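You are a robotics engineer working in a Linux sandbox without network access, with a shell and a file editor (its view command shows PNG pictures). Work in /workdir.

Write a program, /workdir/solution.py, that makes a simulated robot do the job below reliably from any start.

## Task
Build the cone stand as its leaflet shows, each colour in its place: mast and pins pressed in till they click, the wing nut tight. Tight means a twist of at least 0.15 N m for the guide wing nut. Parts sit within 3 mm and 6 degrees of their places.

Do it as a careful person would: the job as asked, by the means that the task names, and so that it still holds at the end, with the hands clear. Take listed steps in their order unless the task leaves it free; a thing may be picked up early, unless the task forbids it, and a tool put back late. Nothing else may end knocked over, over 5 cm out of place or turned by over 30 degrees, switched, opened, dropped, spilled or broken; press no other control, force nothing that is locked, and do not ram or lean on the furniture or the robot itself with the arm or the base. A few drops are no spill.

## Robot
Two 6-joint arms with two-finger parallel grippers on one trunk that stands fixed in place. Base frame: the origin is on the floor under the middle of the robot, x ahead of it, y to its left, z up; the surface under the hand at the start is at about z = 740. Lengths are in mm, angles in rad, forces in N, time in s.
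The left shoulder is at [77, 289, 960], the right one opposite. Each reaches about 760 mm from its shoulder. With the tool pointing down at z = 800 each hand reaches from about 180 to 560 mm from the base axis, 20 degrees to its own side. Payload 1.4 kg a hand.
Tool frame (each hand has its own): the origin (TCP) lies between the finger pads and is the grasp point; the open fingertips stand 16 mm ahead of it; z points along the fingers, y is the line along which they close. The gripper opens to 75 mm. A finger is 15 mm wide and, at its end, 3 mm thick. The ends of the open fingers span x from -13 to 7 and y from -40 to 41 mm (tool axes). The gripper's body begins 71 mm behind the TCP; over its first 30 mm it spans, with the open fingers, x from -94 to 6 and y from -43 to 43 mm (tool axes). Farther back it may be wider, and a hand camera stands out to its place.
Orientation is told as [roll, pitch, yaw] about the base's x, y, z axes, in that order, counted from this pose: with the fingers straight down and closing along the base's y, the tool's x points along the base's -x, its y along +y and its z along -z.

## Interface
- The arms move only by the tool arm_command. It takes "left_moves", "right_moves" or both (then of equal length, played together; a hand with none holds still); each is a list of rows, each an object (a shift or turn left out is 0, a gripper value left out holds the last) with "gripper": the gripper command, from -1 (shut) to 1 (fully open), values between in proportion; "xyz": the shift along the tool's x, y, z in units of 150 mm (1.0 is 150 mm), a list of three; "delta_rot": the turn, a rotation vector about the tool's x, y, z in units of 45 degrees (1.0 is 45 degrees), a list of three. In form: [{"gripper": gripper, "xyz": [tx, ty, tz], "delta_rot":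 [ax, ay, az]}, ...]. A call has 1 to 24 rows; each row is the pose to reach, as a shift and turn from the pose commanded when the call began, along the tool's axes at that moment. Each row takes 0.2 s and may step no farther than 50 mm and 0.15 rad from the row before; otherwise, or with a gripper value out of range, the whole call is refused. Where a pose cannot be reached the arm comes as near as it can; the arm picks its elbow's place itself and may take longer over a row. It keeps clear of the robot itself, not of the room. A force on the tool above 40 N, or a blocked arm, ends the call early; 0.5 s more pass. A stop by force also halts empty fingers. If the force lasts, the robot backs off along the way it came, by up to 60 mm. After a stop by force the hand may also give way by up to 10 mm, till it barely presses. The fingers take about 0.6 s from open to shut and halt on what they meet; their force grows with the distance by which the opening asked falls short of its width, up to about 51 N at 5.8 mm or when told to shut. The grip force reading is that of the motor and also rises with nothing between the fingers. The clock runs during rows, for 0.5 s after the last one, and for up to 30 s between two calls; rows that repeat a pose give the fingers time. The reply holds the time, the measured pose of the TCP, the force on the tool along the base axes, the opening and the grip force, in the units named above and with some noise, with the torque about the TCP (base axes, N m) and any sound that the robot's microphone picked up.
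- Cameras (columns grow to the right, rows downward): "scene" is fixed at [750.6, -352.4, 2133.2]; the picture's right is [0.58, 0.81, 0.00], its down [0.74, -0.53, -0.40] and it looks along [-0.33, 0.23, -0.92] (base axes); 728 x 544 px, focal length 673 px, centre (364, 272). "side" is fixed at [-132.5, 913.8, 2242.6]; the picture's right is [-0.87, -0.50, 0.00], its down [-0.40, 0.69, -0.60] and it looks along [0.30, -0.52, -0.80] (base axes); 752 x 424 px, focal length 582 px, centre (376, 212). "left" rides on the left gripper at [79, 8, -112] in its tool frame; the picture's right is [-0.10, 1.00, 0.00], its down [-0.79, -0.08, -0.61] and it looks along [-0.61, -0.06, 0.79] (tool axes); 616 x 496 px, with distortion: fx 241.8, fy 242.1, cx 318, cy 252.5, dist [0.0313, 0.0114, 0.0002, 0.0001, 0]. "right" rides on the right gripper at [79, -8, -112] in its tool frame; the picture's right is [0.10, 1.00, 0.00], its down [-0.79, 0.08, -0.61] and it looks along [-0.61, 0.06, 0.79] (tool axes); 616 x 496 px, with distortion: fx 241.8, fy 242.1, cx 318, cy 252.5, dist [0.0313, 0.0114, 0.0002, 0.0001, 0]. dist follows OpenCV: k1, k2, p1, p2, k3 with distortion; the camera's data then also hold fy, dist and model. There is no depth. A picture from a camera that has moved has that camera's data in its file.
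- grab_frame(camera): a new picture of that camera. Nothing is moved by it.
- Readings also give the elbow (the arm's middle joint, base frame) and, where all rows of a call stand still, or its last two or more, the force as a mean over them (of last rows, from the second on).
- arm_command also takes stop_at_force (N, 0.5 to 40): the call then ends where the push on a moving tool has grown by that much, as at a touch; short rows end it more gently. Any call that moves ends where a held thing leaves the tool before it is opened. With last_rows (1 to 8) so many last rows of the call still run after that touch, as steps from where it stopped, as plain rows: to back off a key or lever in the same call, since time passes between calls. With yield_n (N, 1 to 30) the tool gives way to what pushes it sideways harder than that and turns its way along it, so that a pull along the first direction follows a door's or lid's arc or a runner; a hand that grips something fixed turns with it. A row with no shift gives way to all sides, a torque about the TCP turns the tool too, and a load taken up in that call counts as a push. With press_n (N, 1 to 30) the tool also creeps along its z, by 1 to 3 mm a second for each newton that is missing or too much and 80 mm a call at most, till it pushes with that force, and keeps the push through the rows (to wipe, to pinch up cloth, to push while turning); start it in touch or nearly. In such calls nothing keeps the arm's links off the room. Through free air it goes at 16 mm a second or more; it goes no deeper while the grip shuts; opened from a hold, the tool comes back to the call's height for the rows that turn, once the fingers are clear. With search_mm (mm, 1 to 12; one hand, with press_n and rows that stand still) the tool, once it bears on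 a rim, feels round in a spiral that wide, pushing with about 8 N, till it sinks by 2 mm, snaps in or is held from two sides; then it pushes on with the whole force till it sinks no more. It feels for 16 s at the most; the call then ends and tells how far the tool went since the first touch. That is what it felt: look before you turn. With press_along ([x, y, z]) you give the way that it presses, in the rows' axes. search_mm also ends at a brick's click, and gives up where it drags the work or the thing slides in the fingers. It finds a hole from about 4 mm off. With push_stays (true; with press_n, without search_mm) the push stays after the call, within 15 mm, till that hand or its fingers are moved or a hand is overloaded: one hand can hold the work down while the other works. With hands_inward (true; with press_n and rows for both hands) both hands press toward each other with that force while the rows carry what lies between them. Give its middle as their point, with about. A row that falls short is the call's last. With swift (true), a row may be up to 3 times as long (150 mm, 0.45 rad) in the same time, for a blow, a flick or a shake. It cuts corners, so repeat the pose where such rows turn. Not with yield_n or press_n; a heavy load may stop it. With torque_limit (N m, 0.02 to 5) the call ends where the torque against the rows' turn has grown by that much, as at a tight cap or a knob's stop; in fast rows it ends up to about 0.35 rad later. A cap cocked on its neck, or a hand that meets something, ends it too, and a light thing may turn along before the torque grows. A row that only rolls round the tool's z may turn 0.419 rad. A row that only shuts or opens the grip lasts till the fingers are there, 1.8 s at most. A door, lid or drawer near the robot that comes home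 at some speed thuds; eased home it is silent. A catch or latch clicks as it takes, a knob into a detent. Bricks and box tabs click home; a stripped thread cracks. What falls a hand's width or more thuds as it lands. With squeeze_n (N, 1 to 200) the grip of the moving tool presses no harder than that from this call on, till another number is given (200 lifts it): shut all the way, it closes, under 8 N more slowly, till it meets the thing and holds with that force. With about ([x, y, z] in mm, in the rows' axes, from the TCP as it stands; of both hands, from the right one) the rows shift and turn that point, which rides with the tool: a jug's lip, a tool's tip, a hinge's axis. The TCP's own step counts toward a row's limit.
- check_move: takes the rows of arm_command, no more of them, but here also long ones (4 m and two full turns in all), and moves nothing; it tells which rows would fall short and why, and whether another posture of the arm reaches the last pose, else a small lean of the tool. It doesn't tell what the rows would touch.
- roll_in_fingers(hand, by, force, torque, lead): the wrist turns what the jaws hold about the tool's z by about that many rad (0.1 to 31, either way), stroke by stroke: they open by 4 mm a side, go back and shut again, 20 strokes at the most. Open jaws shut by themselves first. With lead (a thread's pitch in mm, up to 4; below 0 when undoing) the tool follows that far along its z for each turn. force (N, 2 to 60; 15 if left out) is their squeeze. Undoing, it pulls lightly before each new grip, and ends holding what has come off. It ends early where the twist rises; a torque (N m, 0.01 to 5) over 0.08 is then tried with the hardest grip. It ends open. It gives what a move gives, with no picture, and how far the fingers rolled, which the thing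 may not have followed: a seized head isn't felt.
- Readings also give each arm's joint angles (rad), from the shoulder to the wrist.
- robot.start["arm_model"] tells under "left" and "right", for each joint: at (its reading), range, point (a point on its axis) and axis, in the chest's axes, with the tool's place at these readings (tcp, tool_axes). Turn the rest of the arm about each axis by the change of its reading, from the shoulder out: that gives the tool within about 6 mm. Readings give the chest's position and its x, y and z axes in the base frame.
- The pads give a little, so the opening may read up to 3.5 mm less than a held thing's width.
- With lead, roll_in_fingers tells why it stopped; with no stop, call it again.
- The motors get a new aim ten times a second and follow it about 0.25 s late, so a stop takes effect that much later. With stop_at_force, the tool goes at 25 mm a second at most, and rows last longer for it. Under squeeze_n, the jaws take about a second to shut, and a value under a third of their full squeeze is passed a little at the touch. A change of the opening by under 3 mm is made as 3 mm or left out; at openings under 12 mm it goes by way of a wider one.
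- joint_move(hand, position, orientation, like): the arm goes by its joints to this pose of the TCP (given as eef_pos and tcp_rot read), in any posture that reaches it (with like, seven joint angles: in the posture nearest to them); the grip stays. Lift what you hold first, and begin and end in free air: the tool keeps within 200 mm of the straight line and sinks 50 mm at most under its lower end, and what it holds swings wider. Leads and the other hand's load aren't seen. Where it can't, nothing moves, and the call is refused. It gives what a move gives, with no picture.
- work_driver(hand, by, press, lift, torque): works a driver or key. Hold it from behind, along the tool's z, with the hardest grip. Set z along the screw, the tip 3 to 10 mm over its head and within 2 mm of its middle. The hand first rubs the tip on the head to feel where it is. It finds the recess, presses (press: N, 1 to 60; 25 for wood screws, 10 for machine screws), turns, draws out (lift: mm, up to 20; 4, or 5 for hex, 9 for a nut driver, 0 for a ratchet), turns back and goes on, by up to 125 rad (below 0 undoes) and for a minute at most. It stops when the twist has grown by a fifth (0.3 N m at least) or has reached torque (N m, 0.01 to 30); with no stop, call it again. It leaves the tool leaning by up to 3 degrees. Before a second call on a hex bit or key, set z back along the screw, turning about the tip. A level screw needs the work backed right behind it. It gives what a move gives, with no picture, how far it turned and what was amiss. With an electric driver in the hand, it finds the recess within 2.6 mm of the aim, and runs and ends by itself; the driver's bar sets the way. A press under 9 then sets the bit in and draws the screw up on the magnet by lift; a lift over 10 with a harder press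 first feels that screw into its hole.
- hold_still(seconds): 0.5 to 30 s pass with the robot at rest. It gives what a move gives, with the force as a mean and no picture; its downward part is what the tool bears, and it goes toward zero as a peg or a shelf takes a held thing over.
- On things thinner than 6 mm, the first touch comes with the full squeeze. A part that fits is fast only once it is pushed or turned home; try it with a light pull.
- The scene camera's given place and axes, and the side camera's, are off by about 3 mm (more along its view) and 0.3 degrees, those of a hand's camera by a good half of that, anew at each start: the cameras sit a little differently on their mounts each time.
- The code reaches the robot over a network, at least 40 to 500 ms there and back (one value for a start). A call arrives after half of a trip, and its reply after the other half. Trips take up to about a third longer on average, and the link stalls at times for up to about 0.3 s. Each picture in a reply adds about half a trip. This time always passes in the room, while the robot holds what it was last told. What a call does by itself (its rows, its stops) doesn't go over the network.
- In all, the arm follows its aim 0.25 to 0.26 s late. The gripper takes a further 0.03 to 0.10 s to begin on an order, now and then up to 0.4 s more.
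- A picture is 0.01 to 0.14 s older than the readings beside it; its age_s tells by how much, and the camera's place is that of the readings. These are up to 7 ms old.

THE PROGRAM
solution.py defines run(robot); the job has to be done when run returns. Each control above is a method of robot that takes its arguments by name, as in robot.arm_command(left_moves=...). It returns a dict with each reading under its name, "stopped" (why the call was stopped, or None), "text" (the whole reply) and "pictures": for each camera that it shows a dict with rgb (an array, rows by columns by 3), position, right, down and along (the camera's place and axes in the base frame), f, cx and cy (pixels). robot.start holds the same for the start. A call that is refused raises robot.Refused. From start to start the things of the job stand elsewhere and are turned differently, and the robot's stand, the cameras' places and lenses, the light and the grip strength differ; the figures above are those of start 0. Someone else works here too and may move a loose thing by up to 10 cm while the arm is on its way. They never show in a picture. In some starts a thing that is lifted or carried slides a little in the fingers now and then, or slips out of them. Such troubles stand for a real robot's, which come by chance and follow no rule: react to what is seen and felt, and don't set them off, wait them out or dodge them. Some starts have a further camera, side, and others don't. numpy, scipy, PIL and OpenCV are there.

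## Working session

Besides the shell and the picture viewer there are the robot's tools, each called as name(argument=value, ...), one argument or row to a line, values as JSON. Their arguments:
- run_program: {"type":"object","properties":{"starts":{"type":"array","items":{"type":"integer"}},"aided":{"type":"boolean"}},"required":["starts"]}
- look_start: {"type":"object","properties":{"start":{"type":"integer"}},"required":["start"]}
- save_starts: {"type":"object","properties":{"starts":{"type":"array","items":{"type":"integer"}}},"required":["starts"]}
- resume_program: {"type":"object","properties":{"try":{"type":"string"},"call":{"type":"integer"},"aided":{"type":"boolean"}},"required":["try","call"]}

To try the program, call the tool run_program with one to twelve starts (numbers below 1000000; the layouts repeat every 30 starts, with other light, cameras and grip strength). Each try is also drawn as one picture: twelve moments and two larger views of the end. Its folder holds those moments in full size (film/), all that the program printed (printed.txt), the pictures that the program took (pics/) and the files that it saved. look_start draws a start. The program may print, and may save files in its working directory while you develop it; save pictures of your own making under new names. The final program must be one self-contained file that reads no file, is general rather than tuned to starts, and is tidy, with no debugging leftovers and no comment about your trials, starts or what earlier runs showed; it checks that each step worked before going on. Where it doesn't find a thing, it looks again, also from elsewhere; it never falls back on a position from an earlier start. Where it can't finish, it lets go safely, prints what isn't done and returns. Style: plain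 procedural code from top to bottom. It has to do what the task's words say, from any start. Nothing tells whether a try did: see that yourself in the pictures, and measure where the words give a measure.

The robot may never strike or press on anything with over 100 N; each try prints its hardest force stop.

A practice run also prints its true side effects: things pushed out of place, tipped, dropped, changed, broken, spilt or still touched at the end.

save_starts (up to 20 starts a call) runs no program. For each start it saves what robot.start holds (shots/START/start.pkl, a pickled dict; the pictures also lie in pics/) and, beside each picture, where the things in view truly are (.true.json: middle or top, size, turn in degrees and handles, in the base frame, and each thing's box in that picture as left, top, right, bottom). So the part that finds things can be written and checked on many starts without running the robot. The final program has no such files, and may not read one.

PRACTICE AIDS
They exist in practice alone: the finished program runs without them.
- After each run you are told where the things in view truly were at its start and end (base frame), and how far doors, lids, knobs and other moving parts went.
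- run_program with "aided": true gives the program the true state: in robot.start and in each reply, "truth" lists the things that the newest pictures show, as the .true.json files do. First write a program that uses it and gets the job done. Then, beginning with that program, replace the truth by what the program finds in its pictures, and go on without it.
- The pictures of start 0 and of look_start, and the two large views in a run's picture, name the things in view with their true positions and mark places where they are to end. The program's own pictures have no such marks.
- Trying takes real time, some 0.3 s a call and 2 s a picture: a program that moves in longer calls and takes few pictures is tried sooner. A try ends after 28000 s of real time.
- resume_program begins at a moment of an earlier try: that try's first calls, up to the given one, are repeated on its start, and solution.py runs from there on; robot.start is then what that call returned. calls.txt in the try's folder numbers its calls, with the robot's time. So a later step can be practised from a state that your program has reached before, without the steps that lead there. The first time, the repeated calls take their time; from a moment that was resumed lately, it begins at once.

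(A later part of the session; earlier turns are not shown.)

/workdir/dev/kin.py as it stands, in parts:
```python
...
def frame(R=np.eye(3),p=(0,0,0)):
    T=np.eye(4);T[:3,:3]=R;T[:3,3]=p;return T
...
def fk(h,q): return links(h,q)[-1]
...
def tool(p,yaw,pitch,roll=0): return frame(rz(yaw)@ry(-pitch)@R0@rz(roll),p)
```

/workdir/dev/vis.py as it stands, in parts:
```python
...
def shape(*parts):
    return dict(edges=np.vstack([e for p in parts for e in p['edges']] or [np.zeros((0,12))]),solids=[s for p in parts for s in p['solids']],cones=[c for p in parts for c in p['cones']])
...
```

View /workdir/dev/m1.png

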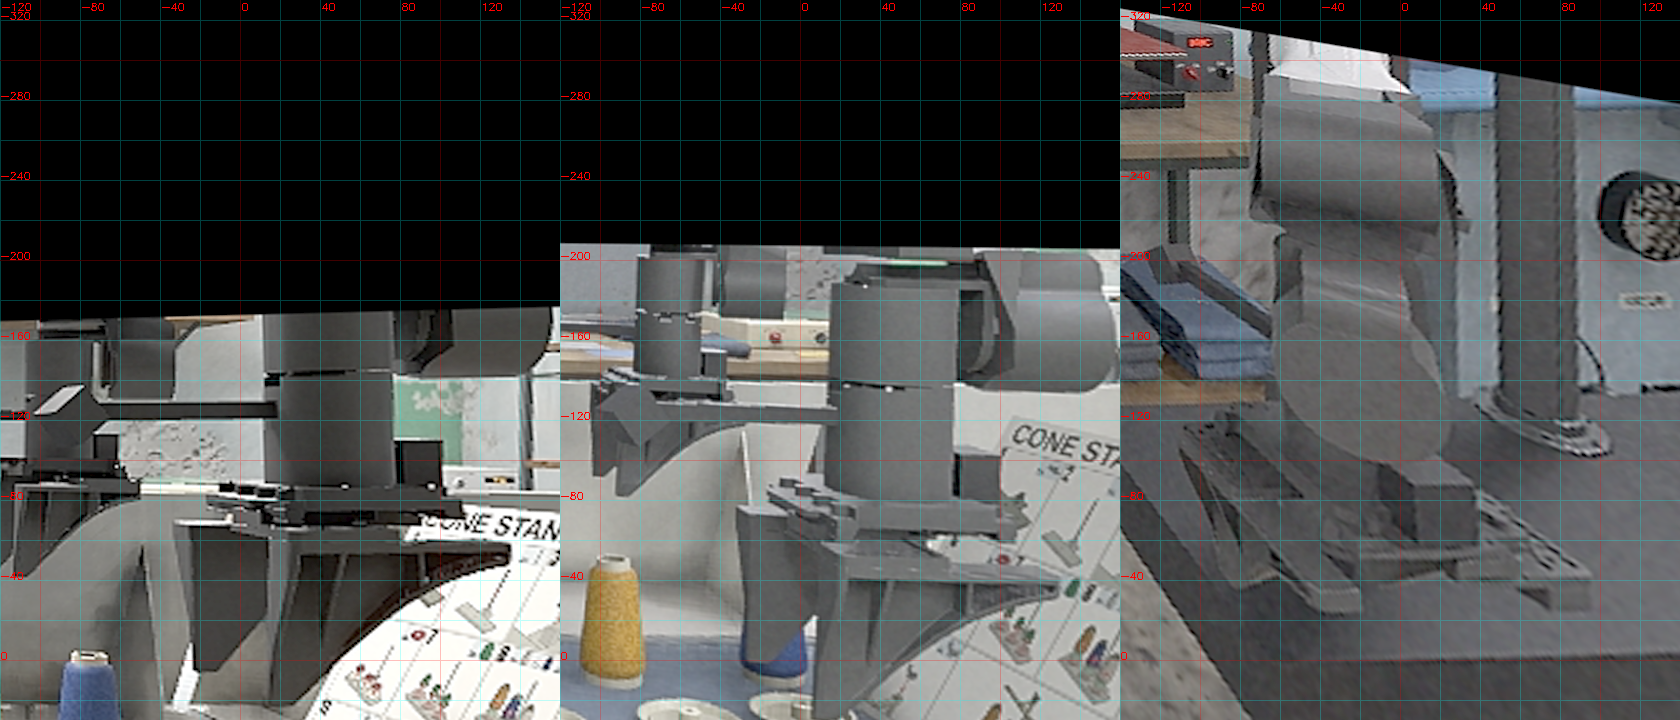

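```bash
mkdir -p /workdir/src; cd /workdir
cat > src/a_geometry.py <<'E'
"""Builds the cone stand: mast, collar, pins, dishes, pads, holders, cones, guide, washer and wing nut.

Every part has a small model of its edges. Pictures are fitted to these models in one filter, which also learns
how far each arm truly lies from its readings. Lengths are in mm, angles in rad, poses are 4 x 4 matrices.
"""
from types import SimpleNamespace as Record

import cv2
import numpy as np
from scipy.spatial.transform import Rotation

X, Y, Z = 0, 1, 2
DEG = np.pi / 180
TABLE = 740.0
SIDE = {'left': 1.0, 'right': -1.0}
OTHER = {'left': 'right', 'right': 'left'}
JOINT_LOW = np.array([-2.583, -1.535, 0.035, -1.535, 0.035, -2.059])
JOINT_HIGH = np.array([3.019, 2.059, 3.054, 1.535, 3.106, 2.059])

world = Record()


class Trouble(Exception):
    """A step did not work out."""


# ---------------------------------------------------------------- poses and arm kinematics

def unit(v):
    return v / np.maximum(np.linalg.norm(v, axis=-1, keepdims=True), 1e-9)


def shift(x=0.0, y=0.0, z=0.0):
    x, y, z = np.broadcast_arrays(x, y, z)
    T = np.zeros(x.shape + (4, 4)) + np.eye(4)
    T[..., X, 3], T[..., Y, 3], T[..., Z, 3] = x, y, z
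    return T


def turn(axis, angle):
    i, j = (axis + 1) % 3, (axis + 2) % 3
    T = np.zeros(np.shape(angle) + (4, 4)) + np.eye(4)
    T[..., i, i] = T[..., j, j] = np.cos(angle)
    T[..., j, i] = np.sin(angle)
    T[..., i, j] = -np.sin(angle)
    return T


def inverse(T):
    out = np.zeros(T.shape)
    out[..., :3, :3] = np.swapaxes(T[..., :3, :3], -1, -2)
    out[..., :3, 3] = -(out[..., :3, :3] @ T[..., :3, 3:])[..., 0]
    out[..., 3, 3] = 1
    return out


def apply(T, points):
    """Points (n x 3) moved by one pose or by each of many."""
    return points @ np.swapaxes(T[..., :3, :3], -1, -2) + T[..., None, :3, 3]


def step_pose(step):
    """The pose for a shift and a rotation vector."""
    T = shift(step[..., 0], step[..., 1], step[..., 2])
    T[..., :3, :3] = Rotation.from_rotvec(step[..., 3:]).as_matrix()
    return T


def pose_step(T):
    return np.concatenate([T[..., :3, 3], Rotation.from_matrix(T[..., :3, :3]).as_rotvec()], -1)


def blend(A, B, shares):
    """Poses on the straight way from A to B."""
    return A @ step_pose(np.multiply.outer(shares, pose_step(inverse(A) @ B)))


def carry_over(T):
    """Turns a small step of a frame into the step of a frame that sits at T in it."""
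    R = T[:3, :3].T
    return np.block([[R, R @ np.cross(T[:3, 3], np.eye(3))], [np.zeros((3, 3)), R]])


def tool_pose(place, yaw=0.0, pitch=0.0):
    """Fingers down, pitched forward and then turned about the vertical."""
    return shift(*place) @ turn(Z, yaw) @ turn(Y, np.pi - pitch)


def links(hand, q):
    """The frames of the six links and of the tool."""
    s = SIDE[hand]
    frames = [shift(60, 300 * s, 960) @ turn(Z, -s * q[..., 0])]
    for offset, axis, angle in (((20, 0, 0), Y, q[..., 1]), ((0, 0, 264), Y, q[..., 2]), ((-60, 0, 245), Y, q[..., 3]),
                                ((0, 0, 74), X, -s * q[..., 4]), ((0, 0, 0), Y, q[..., 5]),
                                ((44, -s * 166.3, 0), X, s * np.pi / 2)):
        T = turn(axis, angle)
        T[..., :3, 3] = offset
        frames.append(frames[-1] @ T)
    return frames


def solve_joints(hand, T):
    """Joint angles for tool poses, NaN where the arm is too short."""
    s = SIDE[hand]
    wrist = T[..., :3, 3] - 166.3 * T[..., :3, Z] - 44 * T[..., :3, X] - (60, 300 * s, 960)
    yaw = np.arctan2(wrist[..., Y], wrist[..., X])
    R = turn(Z, -yaw) @ T
    bend = np.arccos(np.clip(-s * R[..., Y, Z], -1, 1))
    pitch = np.arctan2(R[..., X, Z], R[..., Z, Z])
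    R = turn(X, s * bend) @ turn(Y, -pitch) @ R
    out = np.hypot(wrist[..., X], wrist[..., Y]) - 20 - 74 * np.sin(pitch)
    up = wrist[..., Z] - 74 * np.cos(pitch)
    forearm = np.hypot(60, 245)
    cosine = (out ** 2 + up ** 2 - 264 ** 2 - forearm ** 2) / (2 * 264 * forearm)
    fold = np.arccos(np.where(abs(cosine) <= 1, cosine, np.nan))
    shoulder = np.arctan2(out, up) - np.arctan2(forearm * np.sin(fold), 264 + forearm * cosine)
    elbow = fold + np.arctan2(60, 245)
    tilt = (pitch - shoulder - elbow + np.pi) % (2 * np.pi) - np.pi
    return np.stack([-s * yaw, shoulder, elbow, tilt, bend, np.arctan2(-R[..., Z, X], R[..., X, X])], -1)


def joint_room(q):
    """How far the joints stay from their limits and the arm from being stretched out."""
    room = np.minimum(np.minimum(q - JOINT_LOW, JOINT_HIGH - q).min(-1), 0.4 * (q[..., 2] - 0.35))
    return np.nan_to_num(room, nan=-1.0)


def joint_axes(hand, frames):
    axes = ((0, 0, -SIDE[hand]), (0, 1, 0), (0, 1, 0), (0, 1, 0), (-SIDE[hand], 0, 0), (0, 1, 0))
    return np.stack([T[..., :3, :3] @ axis for T, axis in zip(frames, axes)], -2)


def jacobian(hand, q):
    """The tool's shift and turn, in base axes, per radian of each joint."""
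    frames = links(hand, q)
    axes = joint_axes(hand, frames)
    levers = frames[6][:3, 3] - np.array([T[:3, 3] for T in frames[:6]])
    return np.vstack([np.cross(axes, levers).T, axes.T])


def weight_torques(hand, q):
    """The torque of the arm's own weight on each joint, in N m."""
    frames = links(hand, q)
    axes = joint_axes(hand, frames)
    torques = np.zeros(q.shape)
    for link, mass, centre in ((1, 1.4, (0, 0, 132)), (2, 1.0, (-55, 0, 120)), (3, 0.45, (0, 0, 60)), (4, 0.4, (0, 0, 0)),
                               (6, 0.65, (-42, 0, -85))):
        place = frames[link][..., :3, :3] @ centre + frames[link][..., :3, 3]
        for j in range(1, min(link + 1, 6)):
            lever = place - frames[j][..., :3, 3]
            torques[..., j] += 9.8e-3 * mass * (axes[..., j, Y] * lever[..., X] - axes[..., j, X] * lever[..., Y])
    return torques
E
cat > src/b_shapes.py <<'E'


# ---------------------------------------------------------------- shapes
# An edge sample is (point, step along the edge, normal of one face, normal of the other face).
# A solid is convex: rows of (outward normal, offset), with its corner points beside it.

def line(a, b, normal, other_normal):
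    count = int(np.clip(np.linalg.norm(b - a) / 1.5, 3, 50))
    points = a + np.outer((np.arange(count) + 0.5) / count, b - a)
    return np.hstack([points, np.tile(np.r_[(b - a) / count, normal, other_normal], (count, 1))])


def round_about(count):
    angles = np.arange(count) * 2 * np.pi / count
    return np.c_[np.cos(angles), np.sin(angles), 0 * angles]


def circle(radius, z, facing, outward, slope=0.0):
    out = round_about(int(np.clip(4 * radius, 16, 72)))
    along = np.cross((0, 0, 1), out) * 2 * np.pi * radius / len(out)
    return np.hstack([radius * out + (0, 0, z), along, 0 * out + (0, 0, facing), unit(outward * out + (0, 0, slope))])


def piece(edges=(), solids=(), cones=(), paint=()):
    """Paint is a list of (colour, points on the surface with their normals)."""
    return Record(edges=list(edges), solids=list(solids), cones=list(cones), paint=list(paint))


def prism(outline, y0, y1, colour, hidden=()):
    """An anticlockwise convex outline in (x, z), drawn out along y. Sides listed as hidden have no edges."""
    corners = np.insert(np.array(outline, float), 1, 0, axis=1)
    following = np.roll(corners, -1, 0)
    normals = unit(np.cross((0, 1, 0), following - corners))
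    near, far, across = np.array([0, y0, 0.0]), np.array([0, y1, 0.0]), np.array([0, 1.0, 0])
    edges, spots = [], []
    for i, (a, b) in enumerate(zip(corners, following)):
        if i in hidden:
            continue
        edges += [line(a + near, b + near, normals[i], -across), line(a + far, b + far, normals[i], across)]
        if (i - 1) % len(corners) not in hidden:
            edges.append(line(a + near, a + far, normals[i], normals[i - 1]))
        for u in shares(np.linalg.norm(b - a)):
            spots += [np.r_[a + u * (b - a) + near + v * (far - near), normals[i]] for v in shares(y1 - y0)]
        for u in shares(np.linalg.norm(b - a)):
            inner = 0.6 * (a + u * (b - a)) + 0.4 * corners.mean(0)
            spots += [np.r_[inner + near, -across], np.r_[inner + far, across]]
    planes = np.vstack([np.c_[normals, np.sum(normals * corners, 1)], [0, 1, 0, y1], [0, -1, 0, -y0]])
    return piece(edges, [(planes, np.vstack([corners + near, corners + far]))], paint=[(colour, np.array(spots))])


def shares(length):
    count = int(np.clip(np.sqrt(length / 3), 1, 8))
    return (np.arange(count) + 0.5) / count


def box(x, y, z, colour, hidden=()):
    """Its sides count 0 to 3: bottom, +x, top, -x."""
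    return prism([(x[0], z[0]), (x[1], z[0]), (x[1], z[1]), (x[0], z[1])], y[0], y[1], colour, hidden)


def cone(z0, r0, z1, r1, colour, bore=0.0, rims=(-1, 1)):
    slope = (r0 - r1) / (z1 - z0)
    out = round_about(12)
    normals = unit(out + (0, 0, slope))
    planes = np.vstack([np.c_[normals, np.sum(normals * (0.98 * r0 * out + (0, 0, z0)), 1)], [0, 0, 1, z1], [0, 0, -1, -z0]])
    ends = [(z, r, facing) for z, r, facing in ((z0, r0, -1), (z1, r1, 1)) if facing in rims]
    spots = [np.c_[(r0 + u * (r1 - r0)) * out + (0, 0, z0 + u * (z1 - z0)), normals] for u in shares(z1 - z0)]
    spots += [np.c_[(bore + u * (r - bore)) * out + (0, 0, z), 0 * out + (0, 0, facing)]
              for z, r, facing in ends if r - bore > 2 for u in shares(r - bore)]
    return piece([circle(r, z, facing, 1, slope) for z, r, facing in ends],
                 [(planes, np.vstack([r0 * out + (0, 0, z0), r1 * out + (0, 0, z1)]))], [(z0, r0, z1, r1)],
                 [(colour, np.vstack(spots))])


def round_hole(radius, z, facing=1):
    return piece([circle(radius, z, facing, 0, facing)])


def square_hole(half, z, facing=1):
    corners = np.array([(half, half, z), (-half, half, z), (-half, -half, z), (half, -half, z)])
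    return piece([line(corners[i - 1], corners[i], (0, 0, facing), (0, 0, facing)) for i in range(4)])


def moved(T, part):
    R = T[:3, :3].T
    edges = [np.hstack([apply(T, e[:, :3]), e[:, 3:6] @ R, e[:, 6:9] @ R, e[:, 9:] @ R]) for e in part.edges]
    solids = [(np.c_[p[:, :3] @ R, p[:, 3] + p[:, :3] @ R @ T[:3, 3]], apply(T, c)) for p, c in part.solids]
    return piece(edges, solids, paint=[(colour, np.c_[apply(T, s[:, :3]), s[:, 3:] @ R]) for colour, s in part.paint])


def bulk(part):
    """The part only as something that is in the way."""
    return piece(solids=part.solids)


def model(*parts, rests=(np.eye(4),), repeats=1, deck=None):
    """Rests are the ways it can lie; it looks the same so many times in a turn (0: always); things may lie on its deck."""
    solids = [solid for part in parts for solid in part.solids]
    corners = np.vstack([c for _, c in solids])
    paint = {}
    for colour, spots in (entry for part in parts for entry in part.paint):
        buried = np.any([(spots[:, :3] @ p[:, :3].T - p[:, 3] + spots[:, 3:] @ p[:, :3].T * 0.3).max(1) < 0 for p, _ in solids], 0)
        paint[colour] = np.vstack([paint.get(colour, np.zeros((0, 6))), spots[~buried]])
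    edges = np.vstack([np.zeros((0, 12))] + [e for part in parts for e in part.edges])
    cones = np.array([c for part in parts for c in part.cones]).reshape(-1, 4)
    skin = [corners, edges[::3, :3]]
    skin += [(r0 + u * (r1 - r0)) * round_about(8) + (0, 0, z0 + u * (z1 - z0))
             for z0, r0, z1, r1 in cones for u in np.arange(8, z1 - z0, 8) / (z1 - z0)]
    skin = np.vstack(skin)
    skin = skin[np.sort(np.unique(np.round(skin / 5), axis=0, return_index=True)[1])]
    middle = (corners.min(0) + corners.max(0)) / 2
    return Record(edges=edges, cones=cones, paint=paint, solids=solids, skin=skin, middle=middle,
                  planes=np.vstack([p for p, _ in solids]), firsts=np.cumsum([0] + [len(p) for p, _ in solids[:-1]]),
                  radius=np.linalg.norm(corners - middle, axis=1).max(), rests=rests, repeats=repeats, deck=deck)


PIN_PLACES = (95.0, 0.0, -95.0)
CONE_COLOURS = ('gold', 'blue', 'white')
SOCKET = (75.0, 0.0, 45.0)
MAST_LENGTH = 215.0
TENON_TOP = MAST_LENGTH + 11.7
STUD_TOP = TENON_TOP + 9.5
PIN_TOP = 86.0
UPRIGHT, UPSIDE_DOWN, LYING = np.eye(4), turn(X, np.pi), turn(X, np.pi / 2)
WING = [(5.5, 1.8), (17.4, 8.2), (17.3, 17.0), (14.0, 18.4), (10.0, 16.5), (5.5, 4.0)]
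FINGER_BACK = [(6, 3.3, 15.5), (6, 7.3, -11), (6, 21.0, -45)]
FINGER_EDGE = [(-3, 0.3, 15.5), (-22, 1.0, -4), (-45, 2.0, -28)]


def spool(colour):
    return model(cone(10, 31.3, 107, 21.6, colour, bore=16), cone(107, 15, 115, 14.7, 'cream', bore=13, rims=(1,)),
                 round_hole(12.3, 115), bulk(cone(0, 27, 10, 27, 'cream')), rests=(UPRIGHT, turn(X, 95.7 * DEG)), repeats=0)


def finger():
    edges = [line(np.array(a, float), np.array(b, float), (1, 0, 0), (0, 0, -1))
             for track in (FINGER_BACK, FINGER_EDGE, [FINGER_BACK[0], FINGER_EDGE[0]]) for a, b in zip(track, track[1:])]
    return model(piece(edges), bulk(box((0, 1), (2, 3), (0, 1), 'black')))


MODELS = {
    'table': model(box((-410, 410), (-427, 427), (-30, 0), 'table')),
    'leaflet': model(prism([(0, 0), (3, -2), (173, 248), (170, 250)], -217, 217, 'paper'),
                     bulk(prism([(0, 0), (190, 0), (190, 3), (0, 3)], -217, 217, 'paper')),
                     bulk(prism([(0, 0), (190, 0), (120, 175)], -140, 140, 'paper'))),
    'board': model(box((-150, 150), (-105, 105), (0, 8), 'wood'), box((120, 150), (-100, 100), (8, 22), 'wood', hidden=(0,)),
                   *[bulk(moved(shift(-30, y), cone(8, 8, 23, 8, 'wood'))) for y in (-72, 0, 72)],
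                   bulk(moved(shift(-110), cone(8, 4, 22, 3, 'wood'))), deck=(150, 105, 8)),
    'rack': model(*[box((-57, 57), (y - 5, y + 5), (0, 12), 'wood') for y in (-75, 0, 75)],
                  *[box((37, 49), y, (0, 12), 'wood') for y in ((-70, -5), (5, 70))], deck=(57, 80, 12)),
    'base': model(box((-40, 40), (-145, 145), (0, 20), 'base'), box((40, 100), (-40, 40), (0, 10), 'base', hidden=(3,)),
                  box((63, 87), (-12, 12), (10, 45), 'base'), moved(shift(75), square_hole(5.2, 45)),
                  *[moved(shift(0, y), round_hole(3.1, 20)) for y in PIN_PLACES], deck=(40, 145, 20)),
    'mast': model(box((-4.95, 4.95), (-4.95, 4.95), (0, MAST_LENGTH), 'cream'),
                  box((-3.4, 3.4), (-3.4, 3.4), (MAST_LENGTH, TENON_TOP), 'steel', hidden=(0,)),
                  cone(TENON_TOP, 2.4, STUD_TOP, 2.4, 'steel', rims=(1,)), rests=(LYING,), repeats=4),
    'collar': model(box((-13, 13), (-13, 13), (0, 14), 'black'), square_hole(5.5, 14), square_hole(5.5, 0, -1),
                    rests=(UPRIGHT, LYING), repeats=4),
    'pin': model(cone(0, 9, 8, 9, 'steel', bore=3), cone(8, 2.9, PIN_TOP - 1, 2.9, 'steel', rims=(1,)),
                 bulk(cone(-12, 2.9, 0, 2.9, 'steel')), rests=(turn(X, 94 * DEG),), repeats=0),
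    'dish': model(round_hole(43, 9), cone(4, 8.7, 16, 8.7, 'cream', bore=3.2, rims=(1,)), round_hole(3.2, 16),
                  piece(paint=cone(0, 36, 4, 36, 'cream', bore=9).paint), bulk(cone(0, 36, 4, 39, 'cream')),
                  *[bulk(moved(turn(Z, a), box((37, 42), (-17, 17), (4, 9), 'cream'))) for a in np.arange(8) * np.pi / 4],
                  rests=(UPRIGHT, turn(X, 170 * DEG)), repeats=0),
    'pad': model(cone(0, 27.7, 6, 27.7, 'red', bore=9.85), round_hole(9.85, 6), round_hole(9.85, 0, -1), repeats=0),
    'holder': model(cone(0, 22.2, 50, 16, 'green', bore=3.4), round_hole(3.4, 50), round_hole(3.4, 0, -1),
                    rests=(UPRIGHT, turn(X, 97 * DEG), UPSIDE_DOWN), repeats=0),
    'gold': spool('gold'), 'blue': spool('blue'), 'white': spool('white'),
    'guide': model(box((-82, -68), (-108, 108), (0, 8), 'cream'), box((-68, -10), (-6, 6), (0, 8), 'cream', hidden=(1, 3)),
                   box((-10, 10), (-10, 10), (0, 12), 'cream'), square_hole(3.65, 12), square_hole(3.65, 0, -1),
                   *[moved(shift(-75, y), round_hole(4.7, 8)) for y in PIN_PLACES]),
    'washer': model(cone(0, 9, 2, 9, 'brass', bore=3, rims=(1,)), round_hole(3, 2), repeats=0),
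    'nut': model(cone(0, 7.1, 8.2, 7.1, 'steel', bore=3.1), round_hole(3.1, 0, -1), round_hole(3.1, 8.2),
                 *[moved(turn(Z, a), prism(WING, -2.25, 2.25, 'steel', hidden=(5,))) for a in (0, np.pi)],
                 rests=(UPRIGHT, LYING, UPSIDE_DOWN), repeats=2),
    'finger': finger(),
    'trunk': model(bulk(box((-80, 160), (-427, 427), (795, 856), 'black')), bulk(box((-90, -5), (-42, 42), (850, 1900), 'black'))),
    'neighbours': model(bulk(box((-360, 500), (437, 800), (0, 295), 'paper'))),
}


# ---------------------------------------------------------------- the arms as balls (x, y, z, radius)

def row_of_balls(a, b, radius, count):
    return np.c_[np.linspace(a, b, count), np.full(count, radius)]


def finger_balls():
    rows = []
    for z, radius in ((14.3, 1.7), (10, 2), (5, 2.4), (-1, 2.8), (-8, 3.3), (-16, 4.3), (-26, 6), (-38, 8), (-52, 10)):
        far = np.interp(z, (-48, -40, -28, 16), (-90, -60, -45, -3)) + radius
        y = np.interp(z, (-48, -11, 16), (22.5, 7.4, 3.4)) - radius
        rows.append(row_of_balls((6 - radius, y, z), (far, y, z), radius, int(np.ceil((6 - far) / (2.4 * radius)))))
    return np.vstack(rows)


FINGER_BALLS = finger_balls()
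HAND_BALLS = np.vstack([row_of_balls((-82, y, -75), (-6, y, -75), 14, 5) for y in (-30, -10, 10, 30)]
                       + [row_of_balls((-44, 0, -105), (-44, 0, -185), 34, 4), [(-84, 0, -98, 22)],
                          row_of_balls((-5, -4, -122), (62, -7, -122), 8, 7), row_of_balls((82, -18, -122), (82, 2, -122), 17, 3)])
LINK_BALLS = {1: row_of_balls((0, 0, 60), (0, 0, 264), 44, 5),
              2: np.vstack([[(-30, 0, 10, 52)], row_of_balls((-60, 0, 50), (-60, 0, 200), 44, 4), [(-60, 0, 245, 52)]]),
              3: np.array([(-35, 0, 35, 42), (-55, 0, 74, 38), (-82, 0, 74, 38)], float)}


def hand_balls(hand, opening):
    """The fingers, then the rest of the hand, in the tool's frame."""
    one = FINGER_BALLS + (0, opening / 2, 0, 0)
    return np.vstack([one, one * (1, -1, 1, 1), HAND_BALLS * (1, -SIDE[hand], 1, 1)])


def arm_balls(frames):
    """Centres and radii of the balls that stand for the links."""
    return (np.concatenate([apply(frames[link], balls[:, :3]) for link, balls in LINK_BALLS.items()], -2),
            np.concatenate([balls[:, 3] for balls in LINK_BALLS.values()]))
E
cd dev; cat > t1.py <<'E'
import sys,time
exec(open('../src/a_geometry.py').read()+open('../src/b_shapes.py').read())
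import kin
q=np.random.default_rng(0).uniform(.3,1.2,(5,6))
for h in SIDE:
    T=links(h,q)[-1];print(abs(T[0]-kin.fk(h,q[0])).max(),abs(solve_joints(h,T)-q).max(),weight_torques(h,q)[0].round(2))
print(abs(tool_pose((1,2,3),.3,.4)-kin.tool((1,2,3),.3,.4)).max())
A=step_pose(np.array([10,20,30,.3,.2,-.5]));d=np.array([1,2,3,.01,.02,-.01])*1e-3
print(pose_step(inverse(A)@step_pose(d)@A),carry_over(A)@d)
for k,m in MODELS.items(): print(k,len(m.edges),len(m.skin),len(m.planes),{c:len(s) for c,s in m.paint.items()},m.middle,round(m.radius))
print(len(hand_balls('left',20)))
print(MODELS['collar'].planes)
E
python3 t1.py
```

```text
5.551115123125783e-17 8.992806499463768e-15 [ 0.    8.42  4.14  1.36 -0.1  -0.01]
5.551115123125783e-17 8.992806499463768e-15 [ 0.    8.42  4.14  1.36 -0.1  -0.01]
0.0
[ 6.26953051e-05  2.93164656e-03  2.49026861e-03  2.40025347e-06
  1.93570158e-05 -1.48170416e-05] [ 6.26926625e-05  2.93165323e-03  2.49027689e-03  2.40025347e-06
  1.93570158e-05 -1.48170416e-05]
table 480 160 6 {'table': 220} [  0.   0. -15.] 592
leaflet 412 149 17 {'paper': 144} [ 95.   0. 124.] 267
board 596 270 68 {'wood': 242} [ 0.   0.  11.5] 183
rack 1240 342 30 {'wood': 208} [0. 0. 6.] 98
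base 1016 304 18 {'base': 236} [30.   0.  22.5] 163
mast 308 92 26 {'cream': 53, 'steel': 32} [  0.    0.  118.1] 118
collar 228 72 6 {'black': 32} [0. 0. 7.] 20
pin 88 86 42 {'steel': 108} [ 0.   0.  36.5] 49
dish 122 136 76 {'cream': 108} [0. 0. 8.] 45
pad 222 72 14 {'red': 60} [0. 0. 3.] 28
holder 168 97 14 {'green': 96} [ 0.  0. 25.] 33
gold 251 192 42 {'gold': 84, 'cream': 12} [ 0.   0.  57.5] 64
blue 251 192 42 {'blue': 84, 'cream': 12} [ 0.   0.  57.5] 64
white 251 192 42 {'white': 84, 'cream': 12} [ 0.   0.  57.5] 64
guide 630 186 18 {'cream': 122} [-36.   0.   6.] 118
washer 52 17 14 {'brass': 24} [0. 0. 1.] 9
nut 224 33 30 {'steel': 74} [0.  0.  9.2] 19
finger 87 29 6 {} [0.5 2.5 0.5] 1
trunk 0 16 12 {} [  35.     0.  1347.5] 709
neighbours 0 8 6 {} [ 70.  618.5 147.5] 489
97
[[ 0.  0. -1.  0.]
 [ 1.  0.  0. 13.]
 [ 0. -0.  1. 14.]
 [-1.  0.  0. 13.]
 [ 0.  1.  0. 13.]
 [ 0. -1.  0. 13.]]
```

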